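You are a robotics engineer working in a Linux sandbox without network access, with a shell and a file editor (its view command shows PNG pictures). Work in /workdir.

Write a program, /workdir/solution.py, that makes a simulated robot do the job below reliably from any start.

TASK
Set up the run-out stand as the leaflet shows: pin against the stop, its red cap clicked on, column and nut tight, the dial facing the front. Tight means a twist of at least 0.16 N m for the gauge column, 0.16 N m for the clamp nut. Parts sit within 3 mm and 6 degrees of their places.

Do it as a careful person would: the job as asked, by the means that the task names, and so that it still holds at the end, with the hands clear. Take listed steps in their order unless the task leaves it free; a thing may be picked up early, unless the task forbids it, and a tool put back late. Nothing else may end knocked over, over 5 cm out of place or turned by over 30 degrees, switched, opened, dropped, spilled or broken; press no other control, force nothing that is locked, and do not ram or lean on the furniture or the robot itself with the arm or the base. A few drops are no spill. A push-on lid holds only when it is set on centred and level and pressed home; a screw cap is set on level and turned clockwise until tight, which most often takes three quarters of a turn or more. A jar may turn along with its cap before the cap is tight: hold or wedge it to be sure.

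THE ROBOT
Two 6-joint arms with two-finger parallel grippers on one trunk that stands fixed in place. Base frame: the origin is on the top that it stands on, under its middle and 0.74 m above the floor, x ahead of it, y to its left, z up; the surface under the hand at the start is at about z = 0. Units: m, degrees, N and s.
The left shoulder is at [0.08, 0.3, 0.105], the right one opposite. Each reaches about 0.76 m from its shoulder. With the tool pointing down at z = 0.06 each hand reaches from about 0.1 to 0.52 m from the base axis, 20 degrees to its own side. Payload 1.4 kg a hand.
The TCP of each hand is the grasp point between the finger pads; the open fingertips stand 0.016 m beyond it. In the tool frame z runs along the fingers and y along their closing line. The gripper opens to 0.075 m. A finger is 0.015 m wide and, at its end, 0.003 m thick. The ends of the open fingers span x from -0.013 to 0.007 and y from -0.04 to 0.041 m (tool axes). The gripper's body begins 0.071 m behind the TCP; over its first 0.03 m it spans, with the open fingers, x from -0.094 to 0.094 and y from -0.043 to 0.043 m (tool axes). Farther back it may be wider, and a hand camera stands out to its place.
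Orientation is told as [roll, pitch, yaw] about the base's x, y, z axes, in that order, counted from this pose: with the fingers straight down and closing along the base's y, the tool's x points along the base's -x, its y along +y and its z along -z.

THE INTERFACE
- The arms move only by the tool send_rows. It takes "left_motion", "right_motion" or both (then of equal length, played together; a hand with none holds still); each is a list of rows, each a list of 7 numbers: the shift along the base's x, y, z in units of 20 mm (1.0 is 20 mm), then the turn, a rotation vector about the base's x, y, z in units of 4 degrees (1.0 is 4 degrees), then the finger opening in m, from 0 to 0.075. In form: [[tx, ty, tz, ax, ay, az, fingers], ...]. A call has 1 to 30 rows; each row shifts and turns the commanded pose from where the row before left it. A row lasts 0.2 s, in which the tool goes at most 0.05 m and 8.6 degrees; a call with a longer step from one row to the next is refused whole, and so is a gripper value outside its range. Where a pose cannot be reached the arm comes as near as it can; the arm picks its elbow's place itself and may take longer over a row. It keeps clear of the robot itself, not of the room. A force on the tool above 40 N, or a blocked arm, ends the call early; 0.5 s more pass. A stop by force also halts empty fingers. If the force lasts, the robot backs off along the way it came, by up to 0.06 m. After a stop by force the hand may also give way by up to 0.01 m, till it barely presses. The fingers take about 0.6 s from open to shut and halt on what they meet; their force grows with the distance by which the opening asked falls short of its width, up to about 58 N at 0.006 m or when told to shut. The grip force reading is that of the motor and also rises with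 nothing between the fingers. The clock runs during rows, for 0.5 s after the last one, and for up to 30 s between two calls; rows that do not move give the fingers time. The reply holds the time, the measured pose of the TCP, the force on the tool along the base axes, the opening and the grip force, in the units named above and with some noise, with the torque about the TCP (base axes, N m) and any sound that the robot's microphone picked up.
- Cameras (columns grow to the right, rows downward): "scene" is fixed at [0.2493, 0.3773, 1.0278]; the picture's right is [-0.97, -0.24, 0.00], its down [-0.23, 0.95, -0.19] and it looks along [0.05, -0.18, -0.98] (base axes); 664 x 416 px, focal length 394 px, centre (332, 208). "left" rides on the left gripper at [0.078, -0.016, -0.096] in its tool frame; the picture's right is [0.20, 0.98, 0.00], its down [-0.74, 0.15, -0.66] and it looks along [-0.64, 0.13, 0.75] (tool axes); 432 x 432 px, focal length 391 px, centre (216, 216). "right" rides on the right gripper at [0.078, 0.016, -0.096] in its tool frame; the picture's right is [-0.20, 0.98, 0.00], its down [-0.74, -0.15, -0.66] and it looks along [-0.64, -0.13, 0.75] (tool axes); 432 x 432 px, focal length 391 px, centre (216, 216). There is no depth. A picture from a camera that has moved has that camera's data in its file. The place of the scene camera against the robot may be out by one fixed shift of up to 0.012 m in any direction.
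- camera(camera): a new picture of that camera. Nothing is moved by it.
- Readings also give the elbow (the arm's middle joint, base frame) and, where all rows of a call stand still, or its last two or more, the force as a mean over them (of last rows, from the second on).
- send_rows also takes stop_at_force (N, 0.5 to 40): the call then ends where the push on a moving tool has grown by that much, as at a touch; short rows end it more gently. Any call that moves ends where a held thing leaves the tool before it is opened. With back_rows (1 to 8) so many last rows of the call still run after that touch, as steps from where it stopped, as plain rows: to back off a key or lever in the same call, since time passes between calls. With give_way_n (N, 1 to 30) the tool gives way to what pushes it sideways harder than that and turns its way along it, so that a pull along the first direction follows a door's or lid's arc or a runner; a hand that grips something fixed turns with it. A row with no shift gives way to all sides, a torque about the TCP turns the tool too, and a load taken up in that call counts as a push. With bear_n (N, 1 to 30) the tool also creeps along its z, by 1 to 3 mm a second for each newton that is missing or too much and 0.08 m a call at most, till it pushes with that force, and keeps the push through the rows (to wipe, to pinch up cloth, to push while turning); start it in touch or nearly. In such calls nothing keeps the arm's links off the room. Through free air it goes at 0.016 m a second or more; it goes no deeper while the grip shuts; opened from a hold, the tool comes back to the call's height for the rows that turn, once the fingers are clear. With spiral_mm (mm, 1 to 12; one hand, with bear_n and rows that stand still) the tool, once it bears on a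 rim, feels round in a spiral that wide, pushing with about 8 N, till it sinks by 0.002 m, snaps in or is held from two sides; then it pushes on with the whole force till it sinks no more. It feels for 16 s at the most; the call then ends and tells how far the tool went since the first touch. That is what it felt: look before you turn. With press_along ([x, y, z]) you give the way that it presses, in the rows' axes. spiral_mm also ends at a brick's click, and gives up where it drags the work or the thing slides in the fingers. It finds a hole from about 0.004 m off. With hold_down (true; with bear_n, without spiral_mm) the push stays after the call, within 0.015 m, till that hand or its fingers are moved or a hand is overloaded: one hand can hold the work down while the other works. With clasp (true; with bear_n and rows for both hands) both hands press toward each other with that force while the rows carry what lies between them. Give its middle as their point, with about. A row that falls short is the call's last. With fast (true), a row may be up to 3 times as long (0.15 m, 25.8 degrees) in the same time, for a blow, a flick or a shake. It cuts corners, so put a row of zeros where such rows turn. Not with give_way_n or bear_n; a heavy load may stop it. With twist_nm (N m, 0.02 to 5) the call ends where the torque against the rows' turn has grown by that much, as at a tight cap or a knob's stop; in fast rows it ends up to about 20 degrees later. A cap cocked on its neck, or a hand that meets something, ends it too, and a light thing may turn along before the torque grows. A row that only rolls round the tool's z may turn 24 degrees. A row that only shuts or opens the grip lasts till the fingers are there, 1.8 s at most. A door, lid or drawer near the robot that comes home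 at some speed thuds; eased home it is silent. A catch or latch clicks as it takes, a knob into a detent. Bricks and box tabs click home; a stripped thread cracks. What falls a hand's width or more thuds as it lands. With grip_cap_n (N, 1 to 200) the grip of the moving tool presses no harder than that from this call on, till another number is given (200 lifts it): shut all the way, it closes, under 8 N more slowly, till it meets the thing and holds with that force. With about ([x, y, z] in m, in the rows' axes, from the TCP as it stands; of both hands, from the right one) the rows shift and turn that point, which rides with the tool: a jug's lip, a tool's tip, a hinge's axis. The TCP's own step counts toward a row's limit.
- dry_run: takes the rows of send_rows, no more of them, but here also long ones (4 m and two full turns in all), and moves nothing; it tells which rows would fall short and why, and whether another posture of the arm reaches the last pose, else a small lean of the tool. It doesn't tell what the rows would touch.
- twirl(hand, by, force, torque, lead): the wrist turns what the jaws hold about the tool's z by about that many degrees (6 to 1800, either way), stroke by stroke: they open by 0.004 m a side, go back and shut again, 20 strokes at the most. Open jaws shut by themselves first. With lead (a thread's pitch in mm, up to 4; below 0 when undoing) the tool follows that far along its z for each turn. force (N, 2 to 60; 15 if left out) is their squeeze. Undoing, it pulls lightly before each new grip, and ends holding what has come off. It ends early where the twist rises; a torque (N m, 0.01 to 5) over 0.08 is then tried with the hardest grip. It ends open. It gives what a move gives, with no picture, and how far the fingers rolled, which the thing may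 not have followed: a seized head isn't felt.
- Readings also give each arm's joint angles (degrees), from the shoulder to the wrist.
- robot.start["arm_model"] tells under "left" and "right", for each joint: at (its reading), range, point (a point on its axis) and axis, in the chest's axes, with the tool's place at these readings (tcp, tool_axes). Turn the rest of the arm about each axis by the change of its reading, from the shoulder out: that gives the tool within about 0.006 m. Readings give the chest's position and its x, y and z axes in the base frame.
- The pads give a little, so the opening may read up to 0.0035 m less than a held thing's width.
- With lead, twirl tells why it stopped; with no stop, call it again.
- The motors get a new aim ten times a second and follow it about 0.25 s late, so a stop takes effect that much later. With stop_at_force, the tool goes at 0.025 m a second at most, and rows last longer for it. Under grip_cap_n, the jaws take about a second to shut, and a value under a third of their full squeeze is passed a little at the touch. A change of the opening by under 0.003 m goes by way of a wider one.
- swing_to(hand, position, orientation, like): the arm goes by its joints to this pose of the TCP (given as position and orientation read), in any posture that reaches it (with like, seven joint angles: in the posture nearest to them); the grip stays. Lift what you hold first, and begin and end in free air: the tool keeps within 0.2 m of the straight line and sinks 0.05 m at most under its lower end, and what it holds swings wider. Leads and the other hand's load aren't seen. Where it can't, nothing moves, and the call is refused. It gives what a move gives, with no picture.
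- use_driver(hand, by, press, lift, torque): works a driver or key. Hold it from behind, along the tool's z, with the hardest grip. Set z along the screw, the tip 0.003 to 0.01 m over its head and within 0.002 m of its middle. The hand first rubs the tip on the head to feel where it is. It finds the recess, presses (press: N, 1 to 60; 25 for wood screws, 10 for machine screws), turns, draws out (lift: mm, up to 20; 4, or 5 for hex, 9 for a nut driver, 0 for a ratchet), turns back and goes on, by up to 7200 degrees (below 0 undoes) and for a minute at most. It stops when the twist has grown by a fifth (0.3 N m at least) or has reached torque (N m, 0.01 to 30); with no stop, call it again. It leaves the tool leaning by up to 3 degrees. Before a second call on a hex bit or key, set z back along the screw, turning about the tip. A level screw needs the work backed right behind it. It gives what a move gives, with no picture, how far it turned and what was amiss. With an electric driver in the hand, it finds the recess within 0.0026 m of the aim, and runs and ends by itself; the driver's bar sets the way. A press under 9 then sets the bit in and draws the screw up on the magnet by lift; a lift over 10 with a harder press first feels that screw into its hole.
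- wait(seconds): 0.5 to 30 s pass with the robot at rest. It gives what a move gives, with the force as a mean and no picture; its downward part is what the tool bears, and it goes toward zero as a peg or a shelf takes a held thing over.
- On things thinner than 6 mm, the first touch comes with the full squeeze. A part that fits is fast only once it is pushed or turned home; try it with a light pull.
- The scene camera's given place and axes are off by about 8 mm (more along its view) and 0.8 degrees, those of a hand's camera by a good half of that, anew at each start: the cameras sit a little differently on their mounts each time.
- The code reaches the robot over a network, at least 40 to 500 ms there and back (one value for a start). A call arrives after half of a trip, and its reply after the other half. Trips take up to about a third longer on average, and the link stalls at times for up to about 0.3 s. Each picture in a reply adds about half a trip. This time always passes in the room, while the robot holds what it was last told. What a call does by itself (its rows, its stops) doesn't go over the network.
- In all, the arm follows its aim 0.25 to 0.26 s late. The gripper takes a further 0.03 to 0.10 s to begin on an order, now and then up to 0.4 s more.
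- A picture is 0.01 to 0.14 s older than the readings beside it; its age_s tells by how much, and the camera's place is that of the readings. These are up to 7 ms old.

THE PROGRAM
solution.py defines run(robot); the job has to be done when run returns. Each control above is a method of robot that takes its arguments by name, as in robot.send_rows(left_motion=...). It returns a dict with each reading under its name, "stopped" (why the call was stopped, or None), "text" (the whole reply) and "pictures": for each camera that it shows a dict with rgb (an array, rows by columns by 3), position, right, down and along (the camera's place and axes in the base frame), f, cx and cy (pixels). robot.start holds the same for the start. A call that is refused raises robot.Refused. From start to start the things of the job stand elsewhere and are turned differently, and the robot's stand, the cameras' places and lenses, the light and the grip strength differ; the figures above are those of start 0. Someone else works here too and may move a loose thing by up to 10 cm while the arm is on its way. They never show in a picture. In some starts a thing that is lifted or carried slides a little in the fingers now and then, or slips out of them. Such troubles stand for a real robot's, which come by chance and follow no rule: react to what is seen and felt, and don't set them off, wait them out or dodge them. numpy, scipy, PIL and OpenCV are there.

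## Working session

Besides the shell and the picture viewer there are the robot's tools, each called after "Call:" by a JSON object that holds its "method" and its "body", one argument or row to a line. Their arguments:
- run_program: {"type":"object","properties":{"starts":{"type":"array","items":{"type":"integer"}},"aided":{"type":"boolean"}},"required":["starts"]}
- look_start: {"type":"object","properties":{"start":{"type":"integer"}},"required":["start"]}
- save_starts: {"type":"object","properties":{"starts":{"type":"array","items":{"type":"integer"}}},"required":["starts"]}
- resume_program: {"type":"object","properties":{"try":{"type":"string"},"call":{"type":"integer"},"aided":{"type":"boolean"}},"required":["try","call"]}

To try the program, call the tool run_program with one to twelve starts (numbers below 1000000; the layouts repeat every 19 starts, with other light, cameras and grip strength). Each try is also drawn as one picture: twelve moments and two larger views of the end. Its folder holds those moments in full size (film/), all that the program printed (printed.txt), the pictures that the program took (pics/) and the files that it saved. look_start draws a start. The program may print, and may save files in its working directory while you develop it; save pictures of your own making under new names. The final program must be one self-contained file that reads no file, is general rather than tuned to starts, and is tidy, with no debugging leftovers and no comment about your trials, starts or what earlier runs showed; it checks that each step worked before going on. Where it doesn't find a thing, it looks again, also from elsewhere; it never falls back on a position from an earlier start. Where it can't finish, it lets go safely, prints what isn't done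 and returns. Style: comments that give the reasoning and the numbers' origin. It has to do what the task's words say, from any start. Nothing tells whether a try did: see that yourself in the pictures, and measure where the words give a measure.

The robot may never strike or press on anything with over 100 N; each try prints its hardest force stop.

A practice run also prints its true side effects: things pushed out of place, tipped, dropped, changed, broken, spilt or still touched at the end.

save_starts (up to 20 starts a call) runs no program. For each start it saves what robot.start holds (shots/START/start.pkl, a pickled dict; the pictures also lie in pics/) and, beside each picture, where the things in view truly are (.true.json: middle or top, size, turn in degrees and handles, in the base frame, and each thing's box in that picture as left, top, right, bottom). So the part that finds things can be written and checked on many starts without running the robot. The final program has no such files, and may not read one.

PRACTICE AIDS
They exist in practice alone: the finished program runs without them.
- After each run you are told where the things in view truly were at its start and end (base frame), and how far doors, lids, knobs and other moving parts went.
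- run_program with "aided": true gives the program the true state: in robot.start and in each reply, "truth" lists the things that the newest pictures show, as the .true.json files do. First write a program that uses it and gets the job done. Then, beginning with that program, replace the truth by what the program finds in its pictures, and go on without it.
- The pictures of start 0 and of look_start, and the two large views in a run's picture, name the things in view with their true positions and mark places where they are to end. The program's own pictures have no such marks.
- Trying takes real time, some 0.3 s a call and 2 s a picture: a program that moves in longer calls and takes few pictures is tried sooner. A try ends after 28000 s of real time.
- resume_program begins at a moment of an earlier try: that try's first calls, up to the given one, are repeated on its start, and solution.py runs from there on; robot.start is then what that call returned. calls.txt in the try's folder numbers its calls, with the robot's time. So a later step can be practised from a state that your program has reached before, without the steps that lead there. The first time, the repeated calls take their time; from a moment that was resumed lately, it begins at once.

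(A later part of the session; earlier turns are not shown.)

```bash
cd /workdir && ls && wc -l src/*.py dev/*.py
```

```text
dev
pics
runs
shots
solution.py
src
start0
tmp
   246 src/a_geometry.py
   148 src/b_parts.py
   172 src/c_arm.py
   147 src/d_view.py
   272 src/e_hand.py
    98 src/f_bench.py
   205 src/h_fitter.py
   131 dev/arm.py
    33 dev/ba.py
    55 dev/basefit.py
    10 dev/build.py
    19 dev/debug.py
    38 dev/explore_head.py
    10 dev/fing0.py
    86 dev/fitparts.py
    36 dev/kin.py
  1308 dev/lib.py
    17 dev/mont.py
    38 dev/seed.py
    13 dev/t1.py
    16 dev/t10.py
    29 dev/t11.py
    12 dev/t12.py
    19 dev/t2.py
    47 dev/t3.py
    27 dev/t4.py
    23 dev/t5.py
    28 dev/t6.py
    18 dev/t7.py
    45 dev/t8.py
    15 dev/t9.py
   230 dev/vis.py
    46 dev/x1.py
    26 dev/x2.py
     7 dev/x3.py
  3670 total
```

```bash
cd /workdir && cat src/a_geometry.py src/b_parts.py
```

```text
import itertools
from collections import namedtuple

import cv2
import numpy as np
from scipy.spatial import ConvexHull
from scipy.spatial.transform import Rotation

MM = 0.001
DEG = np.pi / 180
X, Y, Z = np.eye(3)
DOWN = np.diag([-1.0, 1.0, -1.0])       # the tool's axes at orientation [0, 0, 0]


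class Setback(Exception):
    """A step did not go as planned; the text says what was seen or felt."""


class Missing(Setback):
    """A part is not where the map has it."""


# ---------------------------------------------------------------- poses

def unit(v):
    v = np.asarray(v, float)
    return v / np.linalg.norm(v, axis=-1, keepdims=True)


def turn(vector):
    return cv2.Rodrigues(np.array(vector, float))[0]


def rotvec(R):
    return Rotation.from_matrix(R).as_rotvec()


def about(axis, degrees):
    return turn(degrees * DEG * np.asarray(axis))


def frame(R=None, p=(0, 0, 0)):
    T = np.eye(4)
    T[:3, 3] = p
    if R is not None:
        T[:3, :3] = R
    return T


def at(x=0, y=0, z=0, R=None):
    """A pose given in millimetres."""
    return frame(R, np.array([x, y, z]) * MM)


def inv(T):
    return frame(T[:3, :3].T, -T[:3, :3].T @ T[:3, 3])


def apply(T, points):
    return np.asarray(points, float) @ T[:3, :3].T + T[:3, 3]


def shifted(T, shift):
    """One pose or a stack of them, moved along the outer axes."""
    T = T.copy()
    T[..., :3, 3] += shift
    return T


def nudge(T, step):
    """T after a shift and a turn (six numbers) in its own axes."""
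    return T @ frame(turn(step[3:]), step[:3])


def offset(A, B):
    """The six numbers that nudge A into B."""
    D = inv(A) @ B
    return np.r_[D[:3, 3], rotvec(D[:3, :3])]


def difference(A, B):
    """The shift and the turn from A to B in the outer axes."""
    return np.r_[B[:3, 3] - A[:3, 3], rotvec(B[:3, :3] @ A[:3, :3].T)]


def moved(T, step):
    """T after a shift and a turn about its own origin, both in the outer axes."""
    return frame(turn(step[3:]) @ T[:3, :3], T[:3, 3] + step[:3])


def between(A, B, share):
    return nudge(A, share * offset(A, B))


def angle(a, b):
    """Between two unit vectors, in degrees."""
    return np.arccos(np.clip(a @ b, -1, 1)) / DEG


def bearing(v):
    return np.arctan2(v[1], v[0]) / DEG


def doubt(mm, degrees):
    """The covariance of a nudge, from standard deviations."""
    return np.diag(np.r_[np.broadcast_to(mm, 3) * MM, np.broadcast_to(degrees, 3) * DEG] ** 2)


def in_axes(covariance, R):
    """The same covariance for a body whose axes are the columns of R."""
    both = np.kron(np.eye(2), R)
    return both.T @ covariance @ both


def carried(T):
    """What a nudge of a frame does to a body that lies at T in it, in the body's axes."""
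    R = T[:3, :3]
    return np.block([[R.T, (np.cross(np.eye(3), T[:3, 3]) @ R).T], [np.zeros((3, 3)), R.T]])


# ---------------------------------------------------------------- shapes

class Shape:
    """The edges that a camera can see of a body, and the convex solids that it fills.

    It is built in millimetres and kept in metres.
    """
    PLANES = 14         # enough for a twelve-sided stand-in for a cylinder

    def __init__(self, spacing=1.5):
        self.spacing = spacing
        self.edges = np.zeros((0, 10))      # point, tangent, the point that must be in view, weight
        self.sides = np.zeros((0, 9))       # of round bodies: axis point, axis, radius, slope, weight
        self.solids = np.zeros((0, self.PLANES, 4))
        self.corners = []

    def _add_edge(self, points, tangents, lift, weight):
        rows = np.c_[points * MM, tangents, (points + lift) * MM, np.full(len(points), weight)]
        self.edges = np.r_[self.edges, rows]
        return self

    def line(self, a, b, lift=(0, 0, 0), weight=1.0):
        a, b = np.array(a, float), np.array(b, float)
        n = max(1, round(np.linalg.norm(b - a) / self.spacing))
        points = a + np.outer((np.arange(n) + 0.5) / n, b - a)
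        return self._add_edge(points, np.tile(unit(b - a), (n, 1)), lift, weight)

    def loop(self, points, lift=(0, 0, 0), weight=1.0):
        for a, b in zip(points, np.roll(points, -1, 0)):
            self.line(a, b, lift, weight)
        return self

    @staticmethod
    def _spokes(axis, n):
        u = unit(np.cross(axis, [0.6, 0.48, 0.64]))
        a = np.arange(n)[:, None] * 2 * np.pi / n
        return np.cos(a) * u + np.sin(a) * np.cross(axis, u)

    def ring(self, centre, radius, axis=Z, sunk=0.0, weight=1.0):
        """A circle; sunk is its depth below the face, as at the foot of a hole's chamfer."""
        spokes = self._spokes(axis, max(16, round(2 * np.pi * radius / self.spacing)))
        return self._add_edge(centre + radius * spokes, np.cross(axis, spokes), sunk * axis, weight)

    def solid(self, points):
        points = np.asarray(points, float) * MM
        planes = np.unique(ConvexHull(points).equations.round(6), axis=0)
        self.solids = np.r_[self.solids, planes[None, np.arange(self.PLANES) % len(planes)]]
        self.corners.append(points)
        return self

    def block(self, low, high):
        return self.solid(list(itertools.product(*zip(low, high))))

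    def prism(self, outline, along):
        """The edges of an outline drawn out along a vector."""
        near = np.asarray(outline, float)
        for point in near:
            self.line(point, point + along)
        return self.loop(near).loop(near + along)

    def box(self, low, high):
        (x0, y0, z0), (x1, y1, z1) = low, high
        self.prism([(x0, y0, z0), (x1, y0, z0), (x1, y1, z0), (x0, y1, z0)], (0, 0, z1 - z0))
        return self.block(low, high)

    def lathe(self, profile, origin=(0, 0, 0), axis=Z, weight=1.0):
        """A round body from (radius, height, weight of the rim there) along its side."""
        origin = np.asarray(origin, float)
        for radius, height, rim in profile:
            if rim:
                self.ring(origin + height * axis, radius, axis, weight=rim * weight)
        for (r0, h0, _), (r1, h1, _) in zip(profile, profile[1:]):
            if h1 - h0 < 0.5:
                continue
            n = max(1, round((h1 - h0) / self.spacing))
            s = (np.arange(n) + 0.5) / n
            centres = origin + np.outer(h0 + s * (h1 - h0), axis)
            self.sides = np.r_[self.sides, np.c_[centres * MM, np.tile(axis, (n, 1)), (r0 + s * (r1 - r0)) * MM,
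                                                 np.tile([(r1 - r0) / (h1 - h0), weight], (n, 1))]]
            spokes = self._spokes(axis, 12)
            self.solid(np.r_[origin + h0 * axis + r0 * spokes, origin + h1 * axis + r1 * spokes])
        return self

    def join(self, other, T):
        """Take in another shape that lies at T."""
        R, e, s = T[:3, :3].T, other.edges, other.sides
        self.edges = np.r_[self.edges, np.c_[apply(T, e[:, :3]), e[:, 3:6] @ R, apply(T, e[:, 6:9]), e[:, 9]]]
        self.sides = np.r_[self.sides, np.c_[apply(T, s[:, :3]), s[:, 3:6] @ R, s[:, 6:]]]
        return self.fill(other, T)

    def fill(self, other, T):
        """Take in only the solids of another shape."""
        self.solids = np.r_[self.solids, other.solids @ inv(T)]
        self.corners = self.corners + [apply(T, c) for c in other.corners]
        return self

    def distance(self, points):
        """From each point to the nearest solid; a little too small off the corners."""
        return (np.tensordot(points, self.solids[..., :3], (-1, -1)) + self.solids[..., 3]).max(-1).min(-1)

    def hides(self, points, eye, grow=-0.2 * MM):
        """Which of the points lie behind a solid, seen from the eye."""
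        normals, offsets = self.solids[..., :3], self.solids[..., 3] - grow
        start, end = np.tensordot(points, normals, (-1, -1)) + offsets, normals @ eye + offsets
        with np.errstate(divide='ignore', invalid='ignore'):
            t = start / (start - end)
        enter = np.where(start > 0, np.where(end < 0, t, 2.0), 0.0).max(2)
        leave = np.where((end > 0) & (start <= 0), t, 1.0).min(2)
        return (enter < leave).any(1)

    def outline(self, eye):
        """Points, tangents and weights of the edges that are seen from the eye."""
        centre, axis = self.sides[:, :3], self.sides[:, 3:6]
        radius, slope, weight = self.sides[:, 6:].T[:, :, None]
        up = ((eye - centre) * axis).sum(1, keepdims=True)
        out = eye - centre - up * axis
        cos = (radius + slope * up) / np.linalg.norm(out, axis=1, keepdims=True)
        rows = [self.edges]
        for sin in np.sqrt(np.maximum(0, 1 - cos ** 2)) * [[[-1]], [[1]]]:
            spoke = cos * unit(out) + sin * np.cross(axis, unit(out))
            points = centre + radius * spoke
            rows.append(np.c_[points, unit(axis + slope * spoke), points, weight][abs(cos[:, 0]) < 1])
        rows = np.concatenate(rows)
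        rows = rows[~self.hides(rows[:, 6:9], eye)]
        return rows[:, :3], rows[:, 3:6], rows[:, 9]



# ---------------------------------------------------------------- the hand and the parts, in millimetres

# Cuts through a finger in tool axes: z, x at its back and front, y inside and outside from half the opening.
FINGER = np.array([(13.4, -4.8, 7.0, -0.2, 2.7), (-12.9, -28.6, 6.9, 0.7, 7.5), (-52, -62.7, 7.1, 3.2, 23.7)])
OPEN = 0.075


def fingers(gap):
    shape = Shape(2.5)
    for side in (-1, 1):
        cuts = [np.array([(x, side * (gap / 2 / MM + y), z) for x, y in ((back, i), (front, i), (front, o), (back, o))])
                for z, back, front, i, o in FINGER]
        shape.line(cuts[0][0], cuts[0][1]).line(cuts[0][1], cuts[0][2])
        for a, b in zip(cuts, cuts[1:]):
            shape.solid(np.r_[a, b]).line(a[0], b[0]).line(a[2], b[2]).line(a[1], b[1], weight=0.3)
    return shape


# The sizes of the parts were measured in close-ups of the hand cameras. Each part's frame lies in the middle
# of its foot. On the plate, x runs from the stop to the cap and y from the front to the back.
PLATE_TOP, PIN_LINE, SOCKET, DOWELS, ROD_HOLE, STUD = 22.0, -33.5, -85.2, 45.1, 8.5, 44.5
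HOLDER_TOP = 46.0


def base_plate():
    shape = Shape(4).box((-103.9, -65.8, 2.6), (103.9, 65.8, PLATE_TOP))
    shape.spacing = 1.5
    # What shows of a hole in the black plate is the foot of its 1.5 mm chamfer.
    shape.loop([(SOCKET + 8.5 * a, PIN_LINE + 8.5 * b, PLATE_TOP - 1.5) for a, b in ((-1, -1), (1, -1), (1, 1), (-1, 1))], 1.5 * Z)
    shape.ring((0, ROD_HOLE, PLATE_TOP - 1.5), 5.2, sunk=1.5)
    pegs = [(a * DOWELS, PIN_LINE + 13 * b, 3, 6.6) for a in (-1, 1) for b in (-1, 1)] + [(0, STUD, 4, 5.5)]
    for x, y, radius, height in pegs:
        shape.ring((x, y, PLATE_TOP + height), radius).block((x - 2, y - 2, PLATE_TOP), (x + 2, y + 2, PLATE_TOP + 6))
    return shape


def vee_block():
    outline = (-22, 0), (22, 0), (22, 40), (12, 40), (0, 28), (-12, 40), (-22, 40)
    shape = Shape().prism([(-13, y, z) for y, z in outline], 26 * X).block((-13, -22, 0), (13, 22, 28))
    for side in (-1, 1):
        shape.solid([(x, side * y, z) for x in (-13, 13) for y, z in ((0, 28), (22, 28), (22, 40), (12, 40))])
    return shape


def end_stop():
    return Shape().box((-8, -8, 0), (8, 8, 61.4))


def test_pin():
    return Shape(2.5).lathe([(6, 0.4, 1), (6, 137.8, 1), (4, 137.8, 0), (4, 149.5, 1)])


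def red_cap():
    return Shape().lathe([(18, 0, 1), (18, 13.1, 0.5), (15.3, 16.6, 0.5)])


def gauge_column():
    return Shape().lathe([(13.9, 0, 1), (13.7, 15, 1), (8, 15, 0.5), (8, 81.6, 1), (3.8, 81.6, 0), (3.8, 88.6, 0.5)])


def height_sleeve():
    return Shape().lathe([(12, 0, 1), (12, 50.7, 1)]).ring((0, 0, 50.2), 8.4, sunk=0.6)


def guide_rod():
    return Shape(2).lathe([(5, 0.5, 1), (5, 93.5, 1)])


def gauge_arm():
    shape = Shape(2.5).box((-15, -54, 0), (15, 54, 15.9))
    shape.spacing = 1.5
    for y, radius in ((38, 8.3), (2, 5.3), (-40, 4.2)):
        shape.ring((0, y, 14.9), radius, sunk=1).ring((0, y, 15.9), radius + 1, weight=0.5)
    return shape


def clamp_nut():
    return Shape().lathe([(8.5, 0, 1), (8.5, 9.5, 0), (15.8, 9.5, 1), (15.8, 20.3, 1)]).ring((0, 0, 20.3), 4.5, weight=0.5)


def dial_gauge(mid=73, r=28, front=-10, bezel=-3, body=26.5, back=9.5, face=25.2, stem=4, tip=20, knob=4, h=109):
    shape = Shape(2).lathe([(r, front, 0.5), (r, bezel, 1), (body, bezel, 0), (body, back, 1)], (0, 0, mid), Y).ring((0, front, mid), face, Y)
    return shape.lathe([(1.5, 0, 0), (1.5, tip, 0), (stem, tip, 0), (stem, mid - r, 0)]).lathe([(knob, mid + r, 0), (knob, h, 1)])


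def gauge_holder():
    return Shape(3).box((-88, -27, 0), (88, 27, HOLDER_TOP))


def leaflet():
    shape = Shape(6).prism([(-210, -96, 0), (-210, 96, 0), (-210, 39, 265)], 420 * X)
    return shape.solid([(x, y, z) for x in (-210, 210) for y, z in ((-96, 0), (96, 0), (39, 265))])


# pose: of the tool in the part's frame; width: of the part between the pads; cost: how much it is disliked.
Grip = namedtuple('Grip', 'pose width cost')


def grips(point, width, tilts, best, heading=0, deep=0, cost=0.0):
    """Grips that bring the pads, deep mm beyond the TCP, to a point of the part.

    The fingers lean by each tilt toward the heading; the camera then is under them.
    """
    return [Grip(at(*point, about(Z, heading) @ about(Y, -tilt) @ DOWN) @ at(0, 0, -deep), width * MM,
                 cost + abs(tilt - best) / 25) for tilt in tilts]


class Kind:
    """One kind of thing, and how it is handled."""

    def __init__(self, name, shape, folds=1, grips=(), depth=0, way=Z):
        self.name, self.shape, self.grips = name, shape, grips
        self.turns = np.array([frame(about(Z, 360 * i / folds)) for i in range(folds)])     # that leave it the same
        self.depth, self.way = depth * MM, way      # how far it slides home, and from which side of the plate
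        corners = np.concatenate(shape.corners)
        self.middle = (corners.min(0) + corners.max(0)) / 2


ROUND, STEEP = 24, range(-10, 51, 10)
PLATE = Kind('base plate', base_plate())
HOLDER = Kind('holder', gauge_holder(), 2)
LEAFLET = Kind('leaflet', leaflet())
VEE = Kind('vee block', vee_block(), 2, grips((0, 0, 26), 44, STEEP, 5) + grips((0, 0, 22), 26, STEEP, 5, 90, cost=0.5), 9)
STOP = Kind('end stop', end_stop(), 4, grips((0, 0, 46), 16, STEEP, 10), 14)
PIN = Kind('test pin', test_pin(), ROUND, [g for z in (66, 76, 88) for g in grips((0, 0, z), 12, range(35, 76, 10), 60, deep=6)], 7)
CAP = Kind('red cap', red_cap(), ROUND, grips((0, 0, 11), 36, (0, 20, 30, 35, 40, 50, 60, 70, 80), 70, deep=9), 12, X)
COLUMN = Kind('gauge column', gauge_column(), ROUND, grips((0, 0, 62), 16, STEEP, 0), 7)
SLEEVE = Kind('height sleeve', height_sleeve(), ROUND, grips((0, 0, 36), 24, STEEP, 10) + grips((0, 0, 26), 24, STEEP, 10, cost=0.5), 74)
ROD = Kind('guide rod', guide_rod(), ROUND, [g for z in (70, 80) for g in grips((0, 0, z), 10, STEEP, 20)], 14)
ARM = Kind('gauge arm', gauge_arm(), 1, [g for h in (90, -90) for y in (-3, -25, 20) for g in grips((0, y, 11), 30, range(-20, 31, 10), 0, h, 8, abs(y) / 20)], 23)
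NUT = Kind('clamp nut', clamp_nut(), ROUND, grips((0, 0, 15), 32, range(0, 41, 10), 0, deep=5), 7)
DIAL = Kind('dial gauge', dial_gauge(), 1, grips((0, -2, 73), 56, range(0, 61, 10), 30, 90) + [g for h in (0, 180) for g in grips((0, 0, 75), 20, range(0, 61, 10), 30, h, cost=1)], 40)

# The leaflet's steps, with each part's place on the plate. A 12 mm pin lies 6 * sqrt(2) above the root of a vee.
LYING, PIN_HEIGHT = about(Y, 90), PLATE_TOP + 28 + 8.5
STEPS = [(VEE, at(-DOWELS, PIN_LINE, PLATE_TOP)),
         (VEE, at(DOWELS, PIN_LINE, PLATE_TOP)),
         (STOP, at(SOCKET, PIN_LINE, PLATE_TOP - 14)),
         (PIN, at(SOCKET + 8, PIN_LINE, PIN_HEIGHT, LYING)),
         (CAP, at(SOCKET + 8 + 138, PIN_LINE, PIN_HEIGHT, LYING)),
         (COLUMN, at(0, STUD, PLATE_TOP)),
         (SLEEVE, at(0, STUD, PLATE_TOP + 16)),
         (ROD, at(0, ROD_HOLE, PLATE_TOP - 14)),
         (ARM, at(0, STUD - 38, PLATE_TOP + 67)),
         (NUT, at(0, STUD, PLATE_TOP + 83)),
         (DIAL, at(0, PIN_LINE, PIN_HEIGHT + 6))]
```

```bash
cd /workdir && cat src/c_arm.py src/d_view.py
```

```text
# ---------------------------------------------------------------- the arm and its errors

def read_pose(reply, side):
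    R = Rotation.from_euler('xyz', reply[side + '_orientation'], degrees=True).as_matrix()
    return frame(R @ DOWN, reply[side + '_position'])


def camera_pose(picture):
    axes = np.array([picture['right'], picture['down'], picture['along']]).T
    return frame(Rotation.from_matrix(axes).as_matrix(), picture['position'])


class Arm:
    """A turn about z, three hinges about y, then x and z through the wrist point.

    Lengths and limits come from arm_model. Angles count from the arm standing straight up.
    """

    def __init__(self, start, side):
        model, real = start['arm_model'][side], [0, 1, 3, 4, 5, 6]     # the third joint is a blank
        chest = np.array(start['chest position'])
        point, axis = np.array(model['point'])[real] + chest, unit(np.array(model['axis'])[real])
        tool = frame(Rotation.from_matrix(np.array(model['tool_axes']).T).as_matrix(), model['tcp'] + chest)
        wrist = point[5] + axis[5] * (axis[5] @ (point[4] - point[5]))
        self.foot = np.r_[point[0, :2], 0.0]
        self.shoulder = np.array([np.linalg.norm((point[1] - self.foot)[:2]), point[1, 2]])
        self.links = np.linalg.norm(np.diff(np.r_[point[1:4], [wrist]], axis=0), axis=1)
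        self.wrist = apply(inv(tool), wrist)
        q = self.solve(tool)
        sign = np.sign((self.chain(q)[1] * axis).sum(1))
        travel = DEG * (np.array(model['range'])[real] - np.array(model['at'])[real, None])
        self.limits = np.sort(q[:, None] + sign[:, None] * travel, axis=1)

    def chain(self, q):
        """The tool's pose, the joints' axes and a point on each, for one posture or a stack."""
        c, s = np.cos(q)[..., None], np.sin(q)[..., None]
        ahead = c[..., 0, :] * X + s[..., 0, :] * Y
        left = np.cross(Z, ahead)
        points = [self.foot + 0 * ahead, self.foot + self.shoulder[0] * ahead + self.shoulder[1] * Z]
        for i, length in enumerate(self.links):
            pitch = q[..., 1:i + 2].sum(-1)[..., None]
            along = np.sin(pitch) * ahead + np.cos(pitch) * Z
            points.append(points[-1] + length * along)
        x = np.cross(left, along)
        y, z = c[..., 4, :] * left + s[..., 4, :] * along, c[..., 4, :] * along - s[..., 4, :] * left
        T = np.zeros(q.shape[:-1] + (4, 4)) + np.eye(4)
        T[..., :3, :3] = np.stack([c[..., 5, :] * x + s[..., 5, :] * y, c[..., 5, :] * y - s[..., 5, :] * x, z], -1)
        T[..., :3, 3] = points[-1] - T[..., :3, :3] @ self.wrist
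        return T, np.stack([Z + 0 * z, left, left, left, x, z], -2), np.stack(points + points[-1:], -2)

    def solve(self, T):
        """The joint angles for one pose or a stack; NaN beyond the arm's length."""
        R = T[..., :3, :3]
        w = T[..., :3, 3] + R @ self.wrist - self.foot
        heading = np.arctan2(w[..., 1], w[..., 0])
        c, s = np.cos(heading)[..., None], np.sin(heading)[..., None]
        ahead, left = c * R[..., 0, :] + s * R[..., 1, :], c * R[..., 1, :] - s * R[..., 0, :]
        pitch = np.arctan2(ahead[..., 2], R[..., 2, 2]) % (2 * np.pi)
        a, b, drop = self.links
        r = np.hypot(w[..., 0], w[..., 1]) - self.shoulder[0] - drop * np.sin(pitch)
        z = w[..., 2] - self.shoulder[1] - drop * np.cos(pitch)
        with np.errstate(invalid='ignore'):
            elbow = np.arccos((r * r + z * z - a * a - b * b) / (2 * a * b))
        lift = np.arctan2(r, z) - np.arctan2(b * np.sin(elbow), a + b * np.cos(elbow))
        side, roll = -np.arcsin(np.clip(left[..., 2], -1, 1)), np.arctan2(left[..., 0], left[..., 1])
        return np.stack([heading, lift, elbow, pitch - lift - elbow, side, roll], -1)

    def margin(self, q):
        """Degrees to the nearest joint limit; an elbow within 10 degrees of straight counts as one."""
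        room = np.minimum(q - self.limits[:, 0], self.limits[:, 1] - q).min(-1)
        return np.nan_to_num(np.minimum(room, q[..., 2] - 10 * DEG) / DEG, nan=-99)


class Survey:
    """Least squares over all sightings, for the arm's errors and the things' places together.

    The errors are an offset of each joint, a sag of the three hinges that grows with the
    lever of what hangs on them, and the camera's seat on the hand.
    """
    PLAY = 0.12 * DEG       # what stays unexplained in each joint from one posture to the next
    USUAL = DEG * np.array([0, 0, 0, 0, 0, 0, 0.45, 1.5, 1.5])
    # An offset of the first joint would only turn the whole map, so it is held at zero.
    SPREAD = DEG * np.array([0.01, 0.7, 0.7, 3, 3, 3, 0.5, 0.7, 0.7])

    def __init__(self, arm, mount):
        self.arm, self.mount = arm, mount
        self.errors = self.USUAL.copy()
        self.mount_prior = (mount, doubt(4, 0.4))
        self.poses, self.priors, self.sightings = {}, {}, []
        self.adjust(1)

    @staticmethod
    def effect(q):
        """How the nine error terms enter the six joints."""
        reach = np.sin(np.cumsum(q[..., 1:4], -1)) * [1.0, 0.63, 0.3]      # each link's share of the load
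        lever = np.cumsum(reach[..., ::-1], -1)[..., ::-1] - [1.0, 0.6, 0]   # counted from mid-table
        E = np.zeros(q.shape + (9,))
        E[..., range(6), range(6)] = 1
        E[..., [1, 2, 3], [6, 7, 8]] = lever
        return E

    def true_joints(self, q):
        return q + self.effect(q) @ self.errors

    def motor_joints(self, T):
        """The readings at which the tool truly is at T."""
        true = q = self.arm.solve(T)
        for _ in range(2):
            q = true - self.effect(q) @ self.errors
        return q

    def tool(self, q):
        return self.arm.chain(self.true_joints(q))[0]

    def camera(self, q):
        return self.tool(q) @ self.mount

    def _linearise(self, q, pose):
        """The pose in the camera's frame, and how it changes with the errors and with play."""
        tool, axes, points = self.arm.chain(self.true_joints(q))
        R, seen = pose[:3, :3], inv(tool @ self.mount) @ pose
        joints = -np.c_[np.cross(axes, pose[:3, 3] - points) @ R, axes @ R].T
        play = joints @ joints.T * self.PLAY ** 2 + doubt(0.2, 0.15)
        return seen, np.c_[joints @ self.effect(q), -carried(seen)], play

    def _columns(self, key):
        return np.r_[:15, 15 + 6 * list(self.poses).index(key) + np.arange(6)]

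    def expect(self, q, key):
        """Where the camera should see a thing, with the covariance of that."""
        seen, J, play = self._linearise(q, self.poses[key])
        J, columns = np.c_[J, np.eye(6)], self._columns(key)
        return seen, J @ self.covariance[np.ix_(columns, columns)] @ J.T + play

    def view_doubt(self, q, pose):
        """The covariance that the arm's errors alone give to the sight of a pose."""
        _, J, play = self._linearise(q, pose)
        return J @ self.covariance[:15, :15] @ J.T + play

    def place(self, key, pose, covariance):
        self.poses[key], self.priors[key] = pose, (pose, covariance)
        self.adjust(1)

    def add(self, key, q, match):
        soften = np.linalg.inv(np.eye(6) + match.H @ self._linearise(q, self.poses[key])[2])
        self.sightings.append((key, q, match.pose, soften @ match.H, soften @ match.b))
        self.adjust(2)

    def adjust(self, rounds):
        size = 15 + 6 * len(self.poses)
        for _ in range(rounds):
            A, g = np.zeros((size, size)), np.zeros(size)
            A[:9, :9], g[:9] = np.diag(self.SPREAD ** -2), (self.USUAL - self.errors) / self.SPREAD ** 2
            bodies = [(self.mount, self.mount_prior)] + [(self.poses[k], self.priors[k]) for k in self.poses]
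            for i, (now, (mean, covariance)) in enumerate(bodies):
                block = slice(9 + 6 * i, 15 + 6 * i)
                A[block, block] = np.linalg.inv(covariance)
                g[block] = A[block, block] @ offset(now, mean)
            for key, q, seen, H, b in self.sightings:
                expected, J, _ = self._linearise(q, self.poses[key])
                J, columns, miss = np.c_[J, np.eye(6)], self._columns(key), offset(expected, seen)
                trust = 1 / np.sqrt(1 + miss @ H @ miss / 12)       # a wrong match must not drag the rest along
                A[np.ix_(columns, columns)] += trust * J.T @ H @ J
                g[columns] += trust * J.T @ (b + H @ miss)
            self.covariance = np.linalg.inv(A)
            step = self.covariance @ g
            self.errors = self.errors + step[:9]
            self.mount = nudge(self.mount, step[9:15])
            for key in self.poses:
                self.poses[key] = nudge(self.poses[key], step[self._columns(key)[15:]])


# ---------------------------------------------------------------- pictures

# pose: in the camera's frame; score: the share of the visible edge that was found;
# length: the weight of that visible edge; H, b: the normal equations of a further nudge.
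Match = namedtuple('Match', 'pose score length H b')


class View:
    """One picture of a hand camera, with the joint readings and the opening that go with it."""
    RAIL_ROW = 380      # below this row the gripper's own rail fills the picture
    FAINT = 0.04        # an edge of this contrast per pixel counts half

    def __init__(self, picture, q, gap):
        self.picture, self.q, self.gap, self.rgb = picture, q, gap, picture['rgb']
        self.f, self.centre = picture['f'], np.array([picture['cx'], picture['cy']]) - 0.5
        self.size = np.array([self.rgb.shape[1], self.RAIL_ROW])
        self.tone = cv2.GaussianBlur(self.rgb.astype(np.float32), (0, 0), 0.7)
        self.hand = Shape()
        # Edge directions as doubled angles, so that light-to-dark and dark-to-light agree.
        gx, gy = (self._contrast(cv2.Sobel(self.tone, -1, *d) / 8) for d in ((1, 0), (0, 1)))
        xx, yy, xy = (gx * gx).sum(2), (gy * gy).sum(2), (gx * gy).sum(2)
        faint = (self.FAINT * (self.tone.mean(2) + 25)) ** 2
        self.field = (np.dstack([xx - yy, 2 * xy]) / (xx + yy + faint)[..., None]).astype(np.float32)
        self.field[self.RAIL_ROW:] = 0

    @staticmethod
    def _contrast(change):
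        """Brightness and colour changes side by side; colour counts double, as shadows have none."""
        grey = change.mean(-1, keepdims=True)
        return np.concatenate([grey, (change - grey) * (2 / 3 ** 0.5)], -1)

    def pixels(self, points):
        return self.f * points[..., :2] / points[..., 2:] + self.centre

    def rays(self, pixels):
        return np.concatenate([(pixels - self.centre) / self.f, np.ones(pixels.shape[:-1] + (1,))], -1)

    def cover(self, shape, pose):
        """A mask of the pixels that a shape's solids fill."""
        mask = np.zeros(self.rgb.shape[:2], np.uint8)
        for corners in shape.corners:
            points = apply(pose, corners)
            if points[:, 2].min() > 0.005:
                cv2.fillConvexPoly(mask, cv2.convexHull(self.pixels(points).round().astype(np.int32)), 1)
        return mask

    def set_hand(self, mount):
        """From now on the fingers hide things, and their own outline is no evidence."""
        self.hand = Shape().join(fingers(self.gap), inv(mount))
        self.on_hand = self.cover(self.hand, np.eye(4))
        self.field[cv2.morphologyEx(self.on_hand, cv2.MORPH_GRADIENT, np.ones((7, 7))) > 0] = 0

    def trace(self, shape, pose, others=None):
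        """The visible edge of a shape: points on it, their normals in the picture, their weights."""
        points, tangents, weights = shape.outline(inv(pose)[:3, 3])
        seen, along = apply(pose, points), tangents @ pose[:3, :3].T
        along = along[:, :2] - seen[:, :2] / seen[:, 2:] * along[:, 2:]
        length, uv = np.linalg.norm(along, axis=1), self.pixels(seen)
        ok = (seen[:, 2] > 0.02) & (uv > 3).all(1) & (uv < self.size - 4).all(1) & (length > 0.2)
        if len(self.hand.solids):
            ok[ok] = ~self.hand.hides(seen[ok], np.zeros(3), 1.2 * MM)
        if others is not None and len(others.solids):
            ok[ok] = ~others.hides(seen[ok], np.zeros(3), 0.3 * MM)
        normals = along[ok, ::-1] * [1, -1] / length[ok, None]
        return points[ok], normals, weights[ok] * np.minimum(1, length[ok])

    def _motion(self, pose, points):
        """The pixels of a shape's points, and how they move with a nudge (n x 2 x 6)."""
        seen = apply(pose, points)
        g = np.concatenate([np.tile(np.eye(2), (len(seen), 1, 1)), -seen[:, :2, None] / seen[:, 2:, None]], 2)
        g = g * (self.f / seen[:, 2:, None]) @ pose[:3, :3]
        return self.pixels(seen), np.concatenate([g, np.cross(points[:, None], g)], 2)

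    def _edges_near(self, uv, normals, reach):
        """The three strongest edges across each point: their offsets in pixels and their strength."""
        steps = np.arange(-reach - 1, reach + 1.1, 0.5)
        tone = 0
        for aside in (-1.5, 0, 1.5):
            where = (uv + aside * normals[:, ::-1] * [1, -1])[:, None] + steps[:, None] * normals[:, None]
            tone = tone + cv2.remap(self.tone, where.astype(np.float32), None, cv2.INTER_LINEAR,
                                    borderMode=cv2.BORDER_REPLICATE) / 3
        slope = np.linalg.norm(self._contrast(tone[:, 2:] - tone[:, :-2]), axis=2)
        a, b, c = slope[:, :-2], slope[:, 1:-1], slope[:, 2:]
        peak = np.where((b >= a) & (b > c), b / (tone[:, 2:-2].mean(2) + 25), 0)
        where = steps[2:-2] + 0.25 * (a - c) / np.minimum(a - 2 * b + c, -1e-6)
        best = np.argsort(-peak, 1)[:, :3]
        peak, where = np.take_along_axis(peak, best, 1), np.take_along_axis(where, best, 1)
        return np.where(peak > 0, where, 99.0), peak ** 2 / (peak ** 2 + self.FAINT ** 2)

    def pull(self, pose, trace, reach):
        """How the edges within reach (pixels) pull on a traced shape."""
        points, normals, weights = trace
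        uv, motion = self._motion(pose, points)
        where, strength = self._edges_near(uv, normals, np.ceil(reach))
        like = strength * np.exp(-0.5 * (where / (0.45 * reach)) ** 2)
        share = like / (like.sum(1, keepdims=True) + 0.1)       # the 0.1 stands for "none of these"
        J = np.einsum('ni,nij->nj', normals, motion)
        found = (strength * np.exp(-0.5 * (where / 1.2) ** 2)).max(1)
        return Match(pose, found @ weights / weights.sum(), weights.sum(),
                     (J.T * (share.sum(1) * weights)) @ J, J.T @ ((share * where).sum(1) * weights))

    def _starts(self, pose, trace, covariance, count):
        """The best places for a trace on a grid over the three widest directions of doubt."""
        points, normals, weights = (a[::1 + len(a) // 200] for a in trace)
        uv, motion = self._motion(pose, points)
        root = np.linalg.cholesky(covariance)
        across = np.einsum('ni,nij->nj', normals, motion) @ root
        power, directions = np.linalg.eigh(across.T @ across / len(uv))
        sigmas = np.sqrt(np.maximum(power[-3:], 1e-9))      # pixels that one standard deviation moves the edge
        halves = np.minimum((2.7 * sigmas / 1.2).round(), [6, 15, 22]).astype(int)
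        grid = np.stack(np.meshgrid(*(np.arange(-n, n + 1) * 2.7 / max(n, 1) for n in halves)), -1).reshape(-1, 3)
        grid = grid[(grid ** 2).sum(1) < 3 ** 2]
        steps = grid @ (root @ directions[:, -3:]).T
        field = cv2.GaussianBlur(self.field, (0, 0), max(1.0, 1.5 * sigmas[2] / 22))
        where = (uv + np.tensordot(steps, motion, (1, 2))).astype(np.float32)
        doubled = np.c_[normals[:, 0] ** 2 - normals[:, 1] ** 2, 2 * normals[:, 0] * normals[:, 1]]
        scores = (cv2.remap(field, where, None, cv2.INTER_LINEAR) * doubled).sum(2) @ weights / weights.sum()
        scores -= 0.004 * (grid ** 2).sum(1)
        starts = []
        while len(starts) < count and scores.max() > -1:
            best = scores.argmax()
            starts.append(nudge(pose, steps[best]))
            scores[np.linalg.norm((grid - grid[best]) * sigmas, axis=1) < 3] = -2
        return starts

    def match(self, shape, expected, covariance, others=None, tries=3):
        """Fit a shape that is expected at a pose; None if too little of it is in view."""
        trace = self.trace(shape, expected, others)
        if len(trace[0]) < 12:
            return None
        weight, best, best_value = np.linalg.inv(covariance), None, -np.inf
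        for pose in self._starts(expected, trace, covariance, tries):
            for reaches in ((5, 4, 3), (3, 2, 2, 2)):
                trace = self.trace(shape, pose, others)
                if len(trace[0]) < 12:
                    break
                for reach in reaches:
                    fit = self.pull(pose, trace, reach)
                    pose = nudge(pose, np.linalg.solve(fit.H + weight, fit.b + weight @ offset(pose, expected)))
            else:
                fit, away = self.pull(pose, trace, 2), offset(expected, pose)
                value = fit.score - 0.003 * away @ weight @ away
                if value > best_value:
                    best, best_value = fit, value
        return best
```

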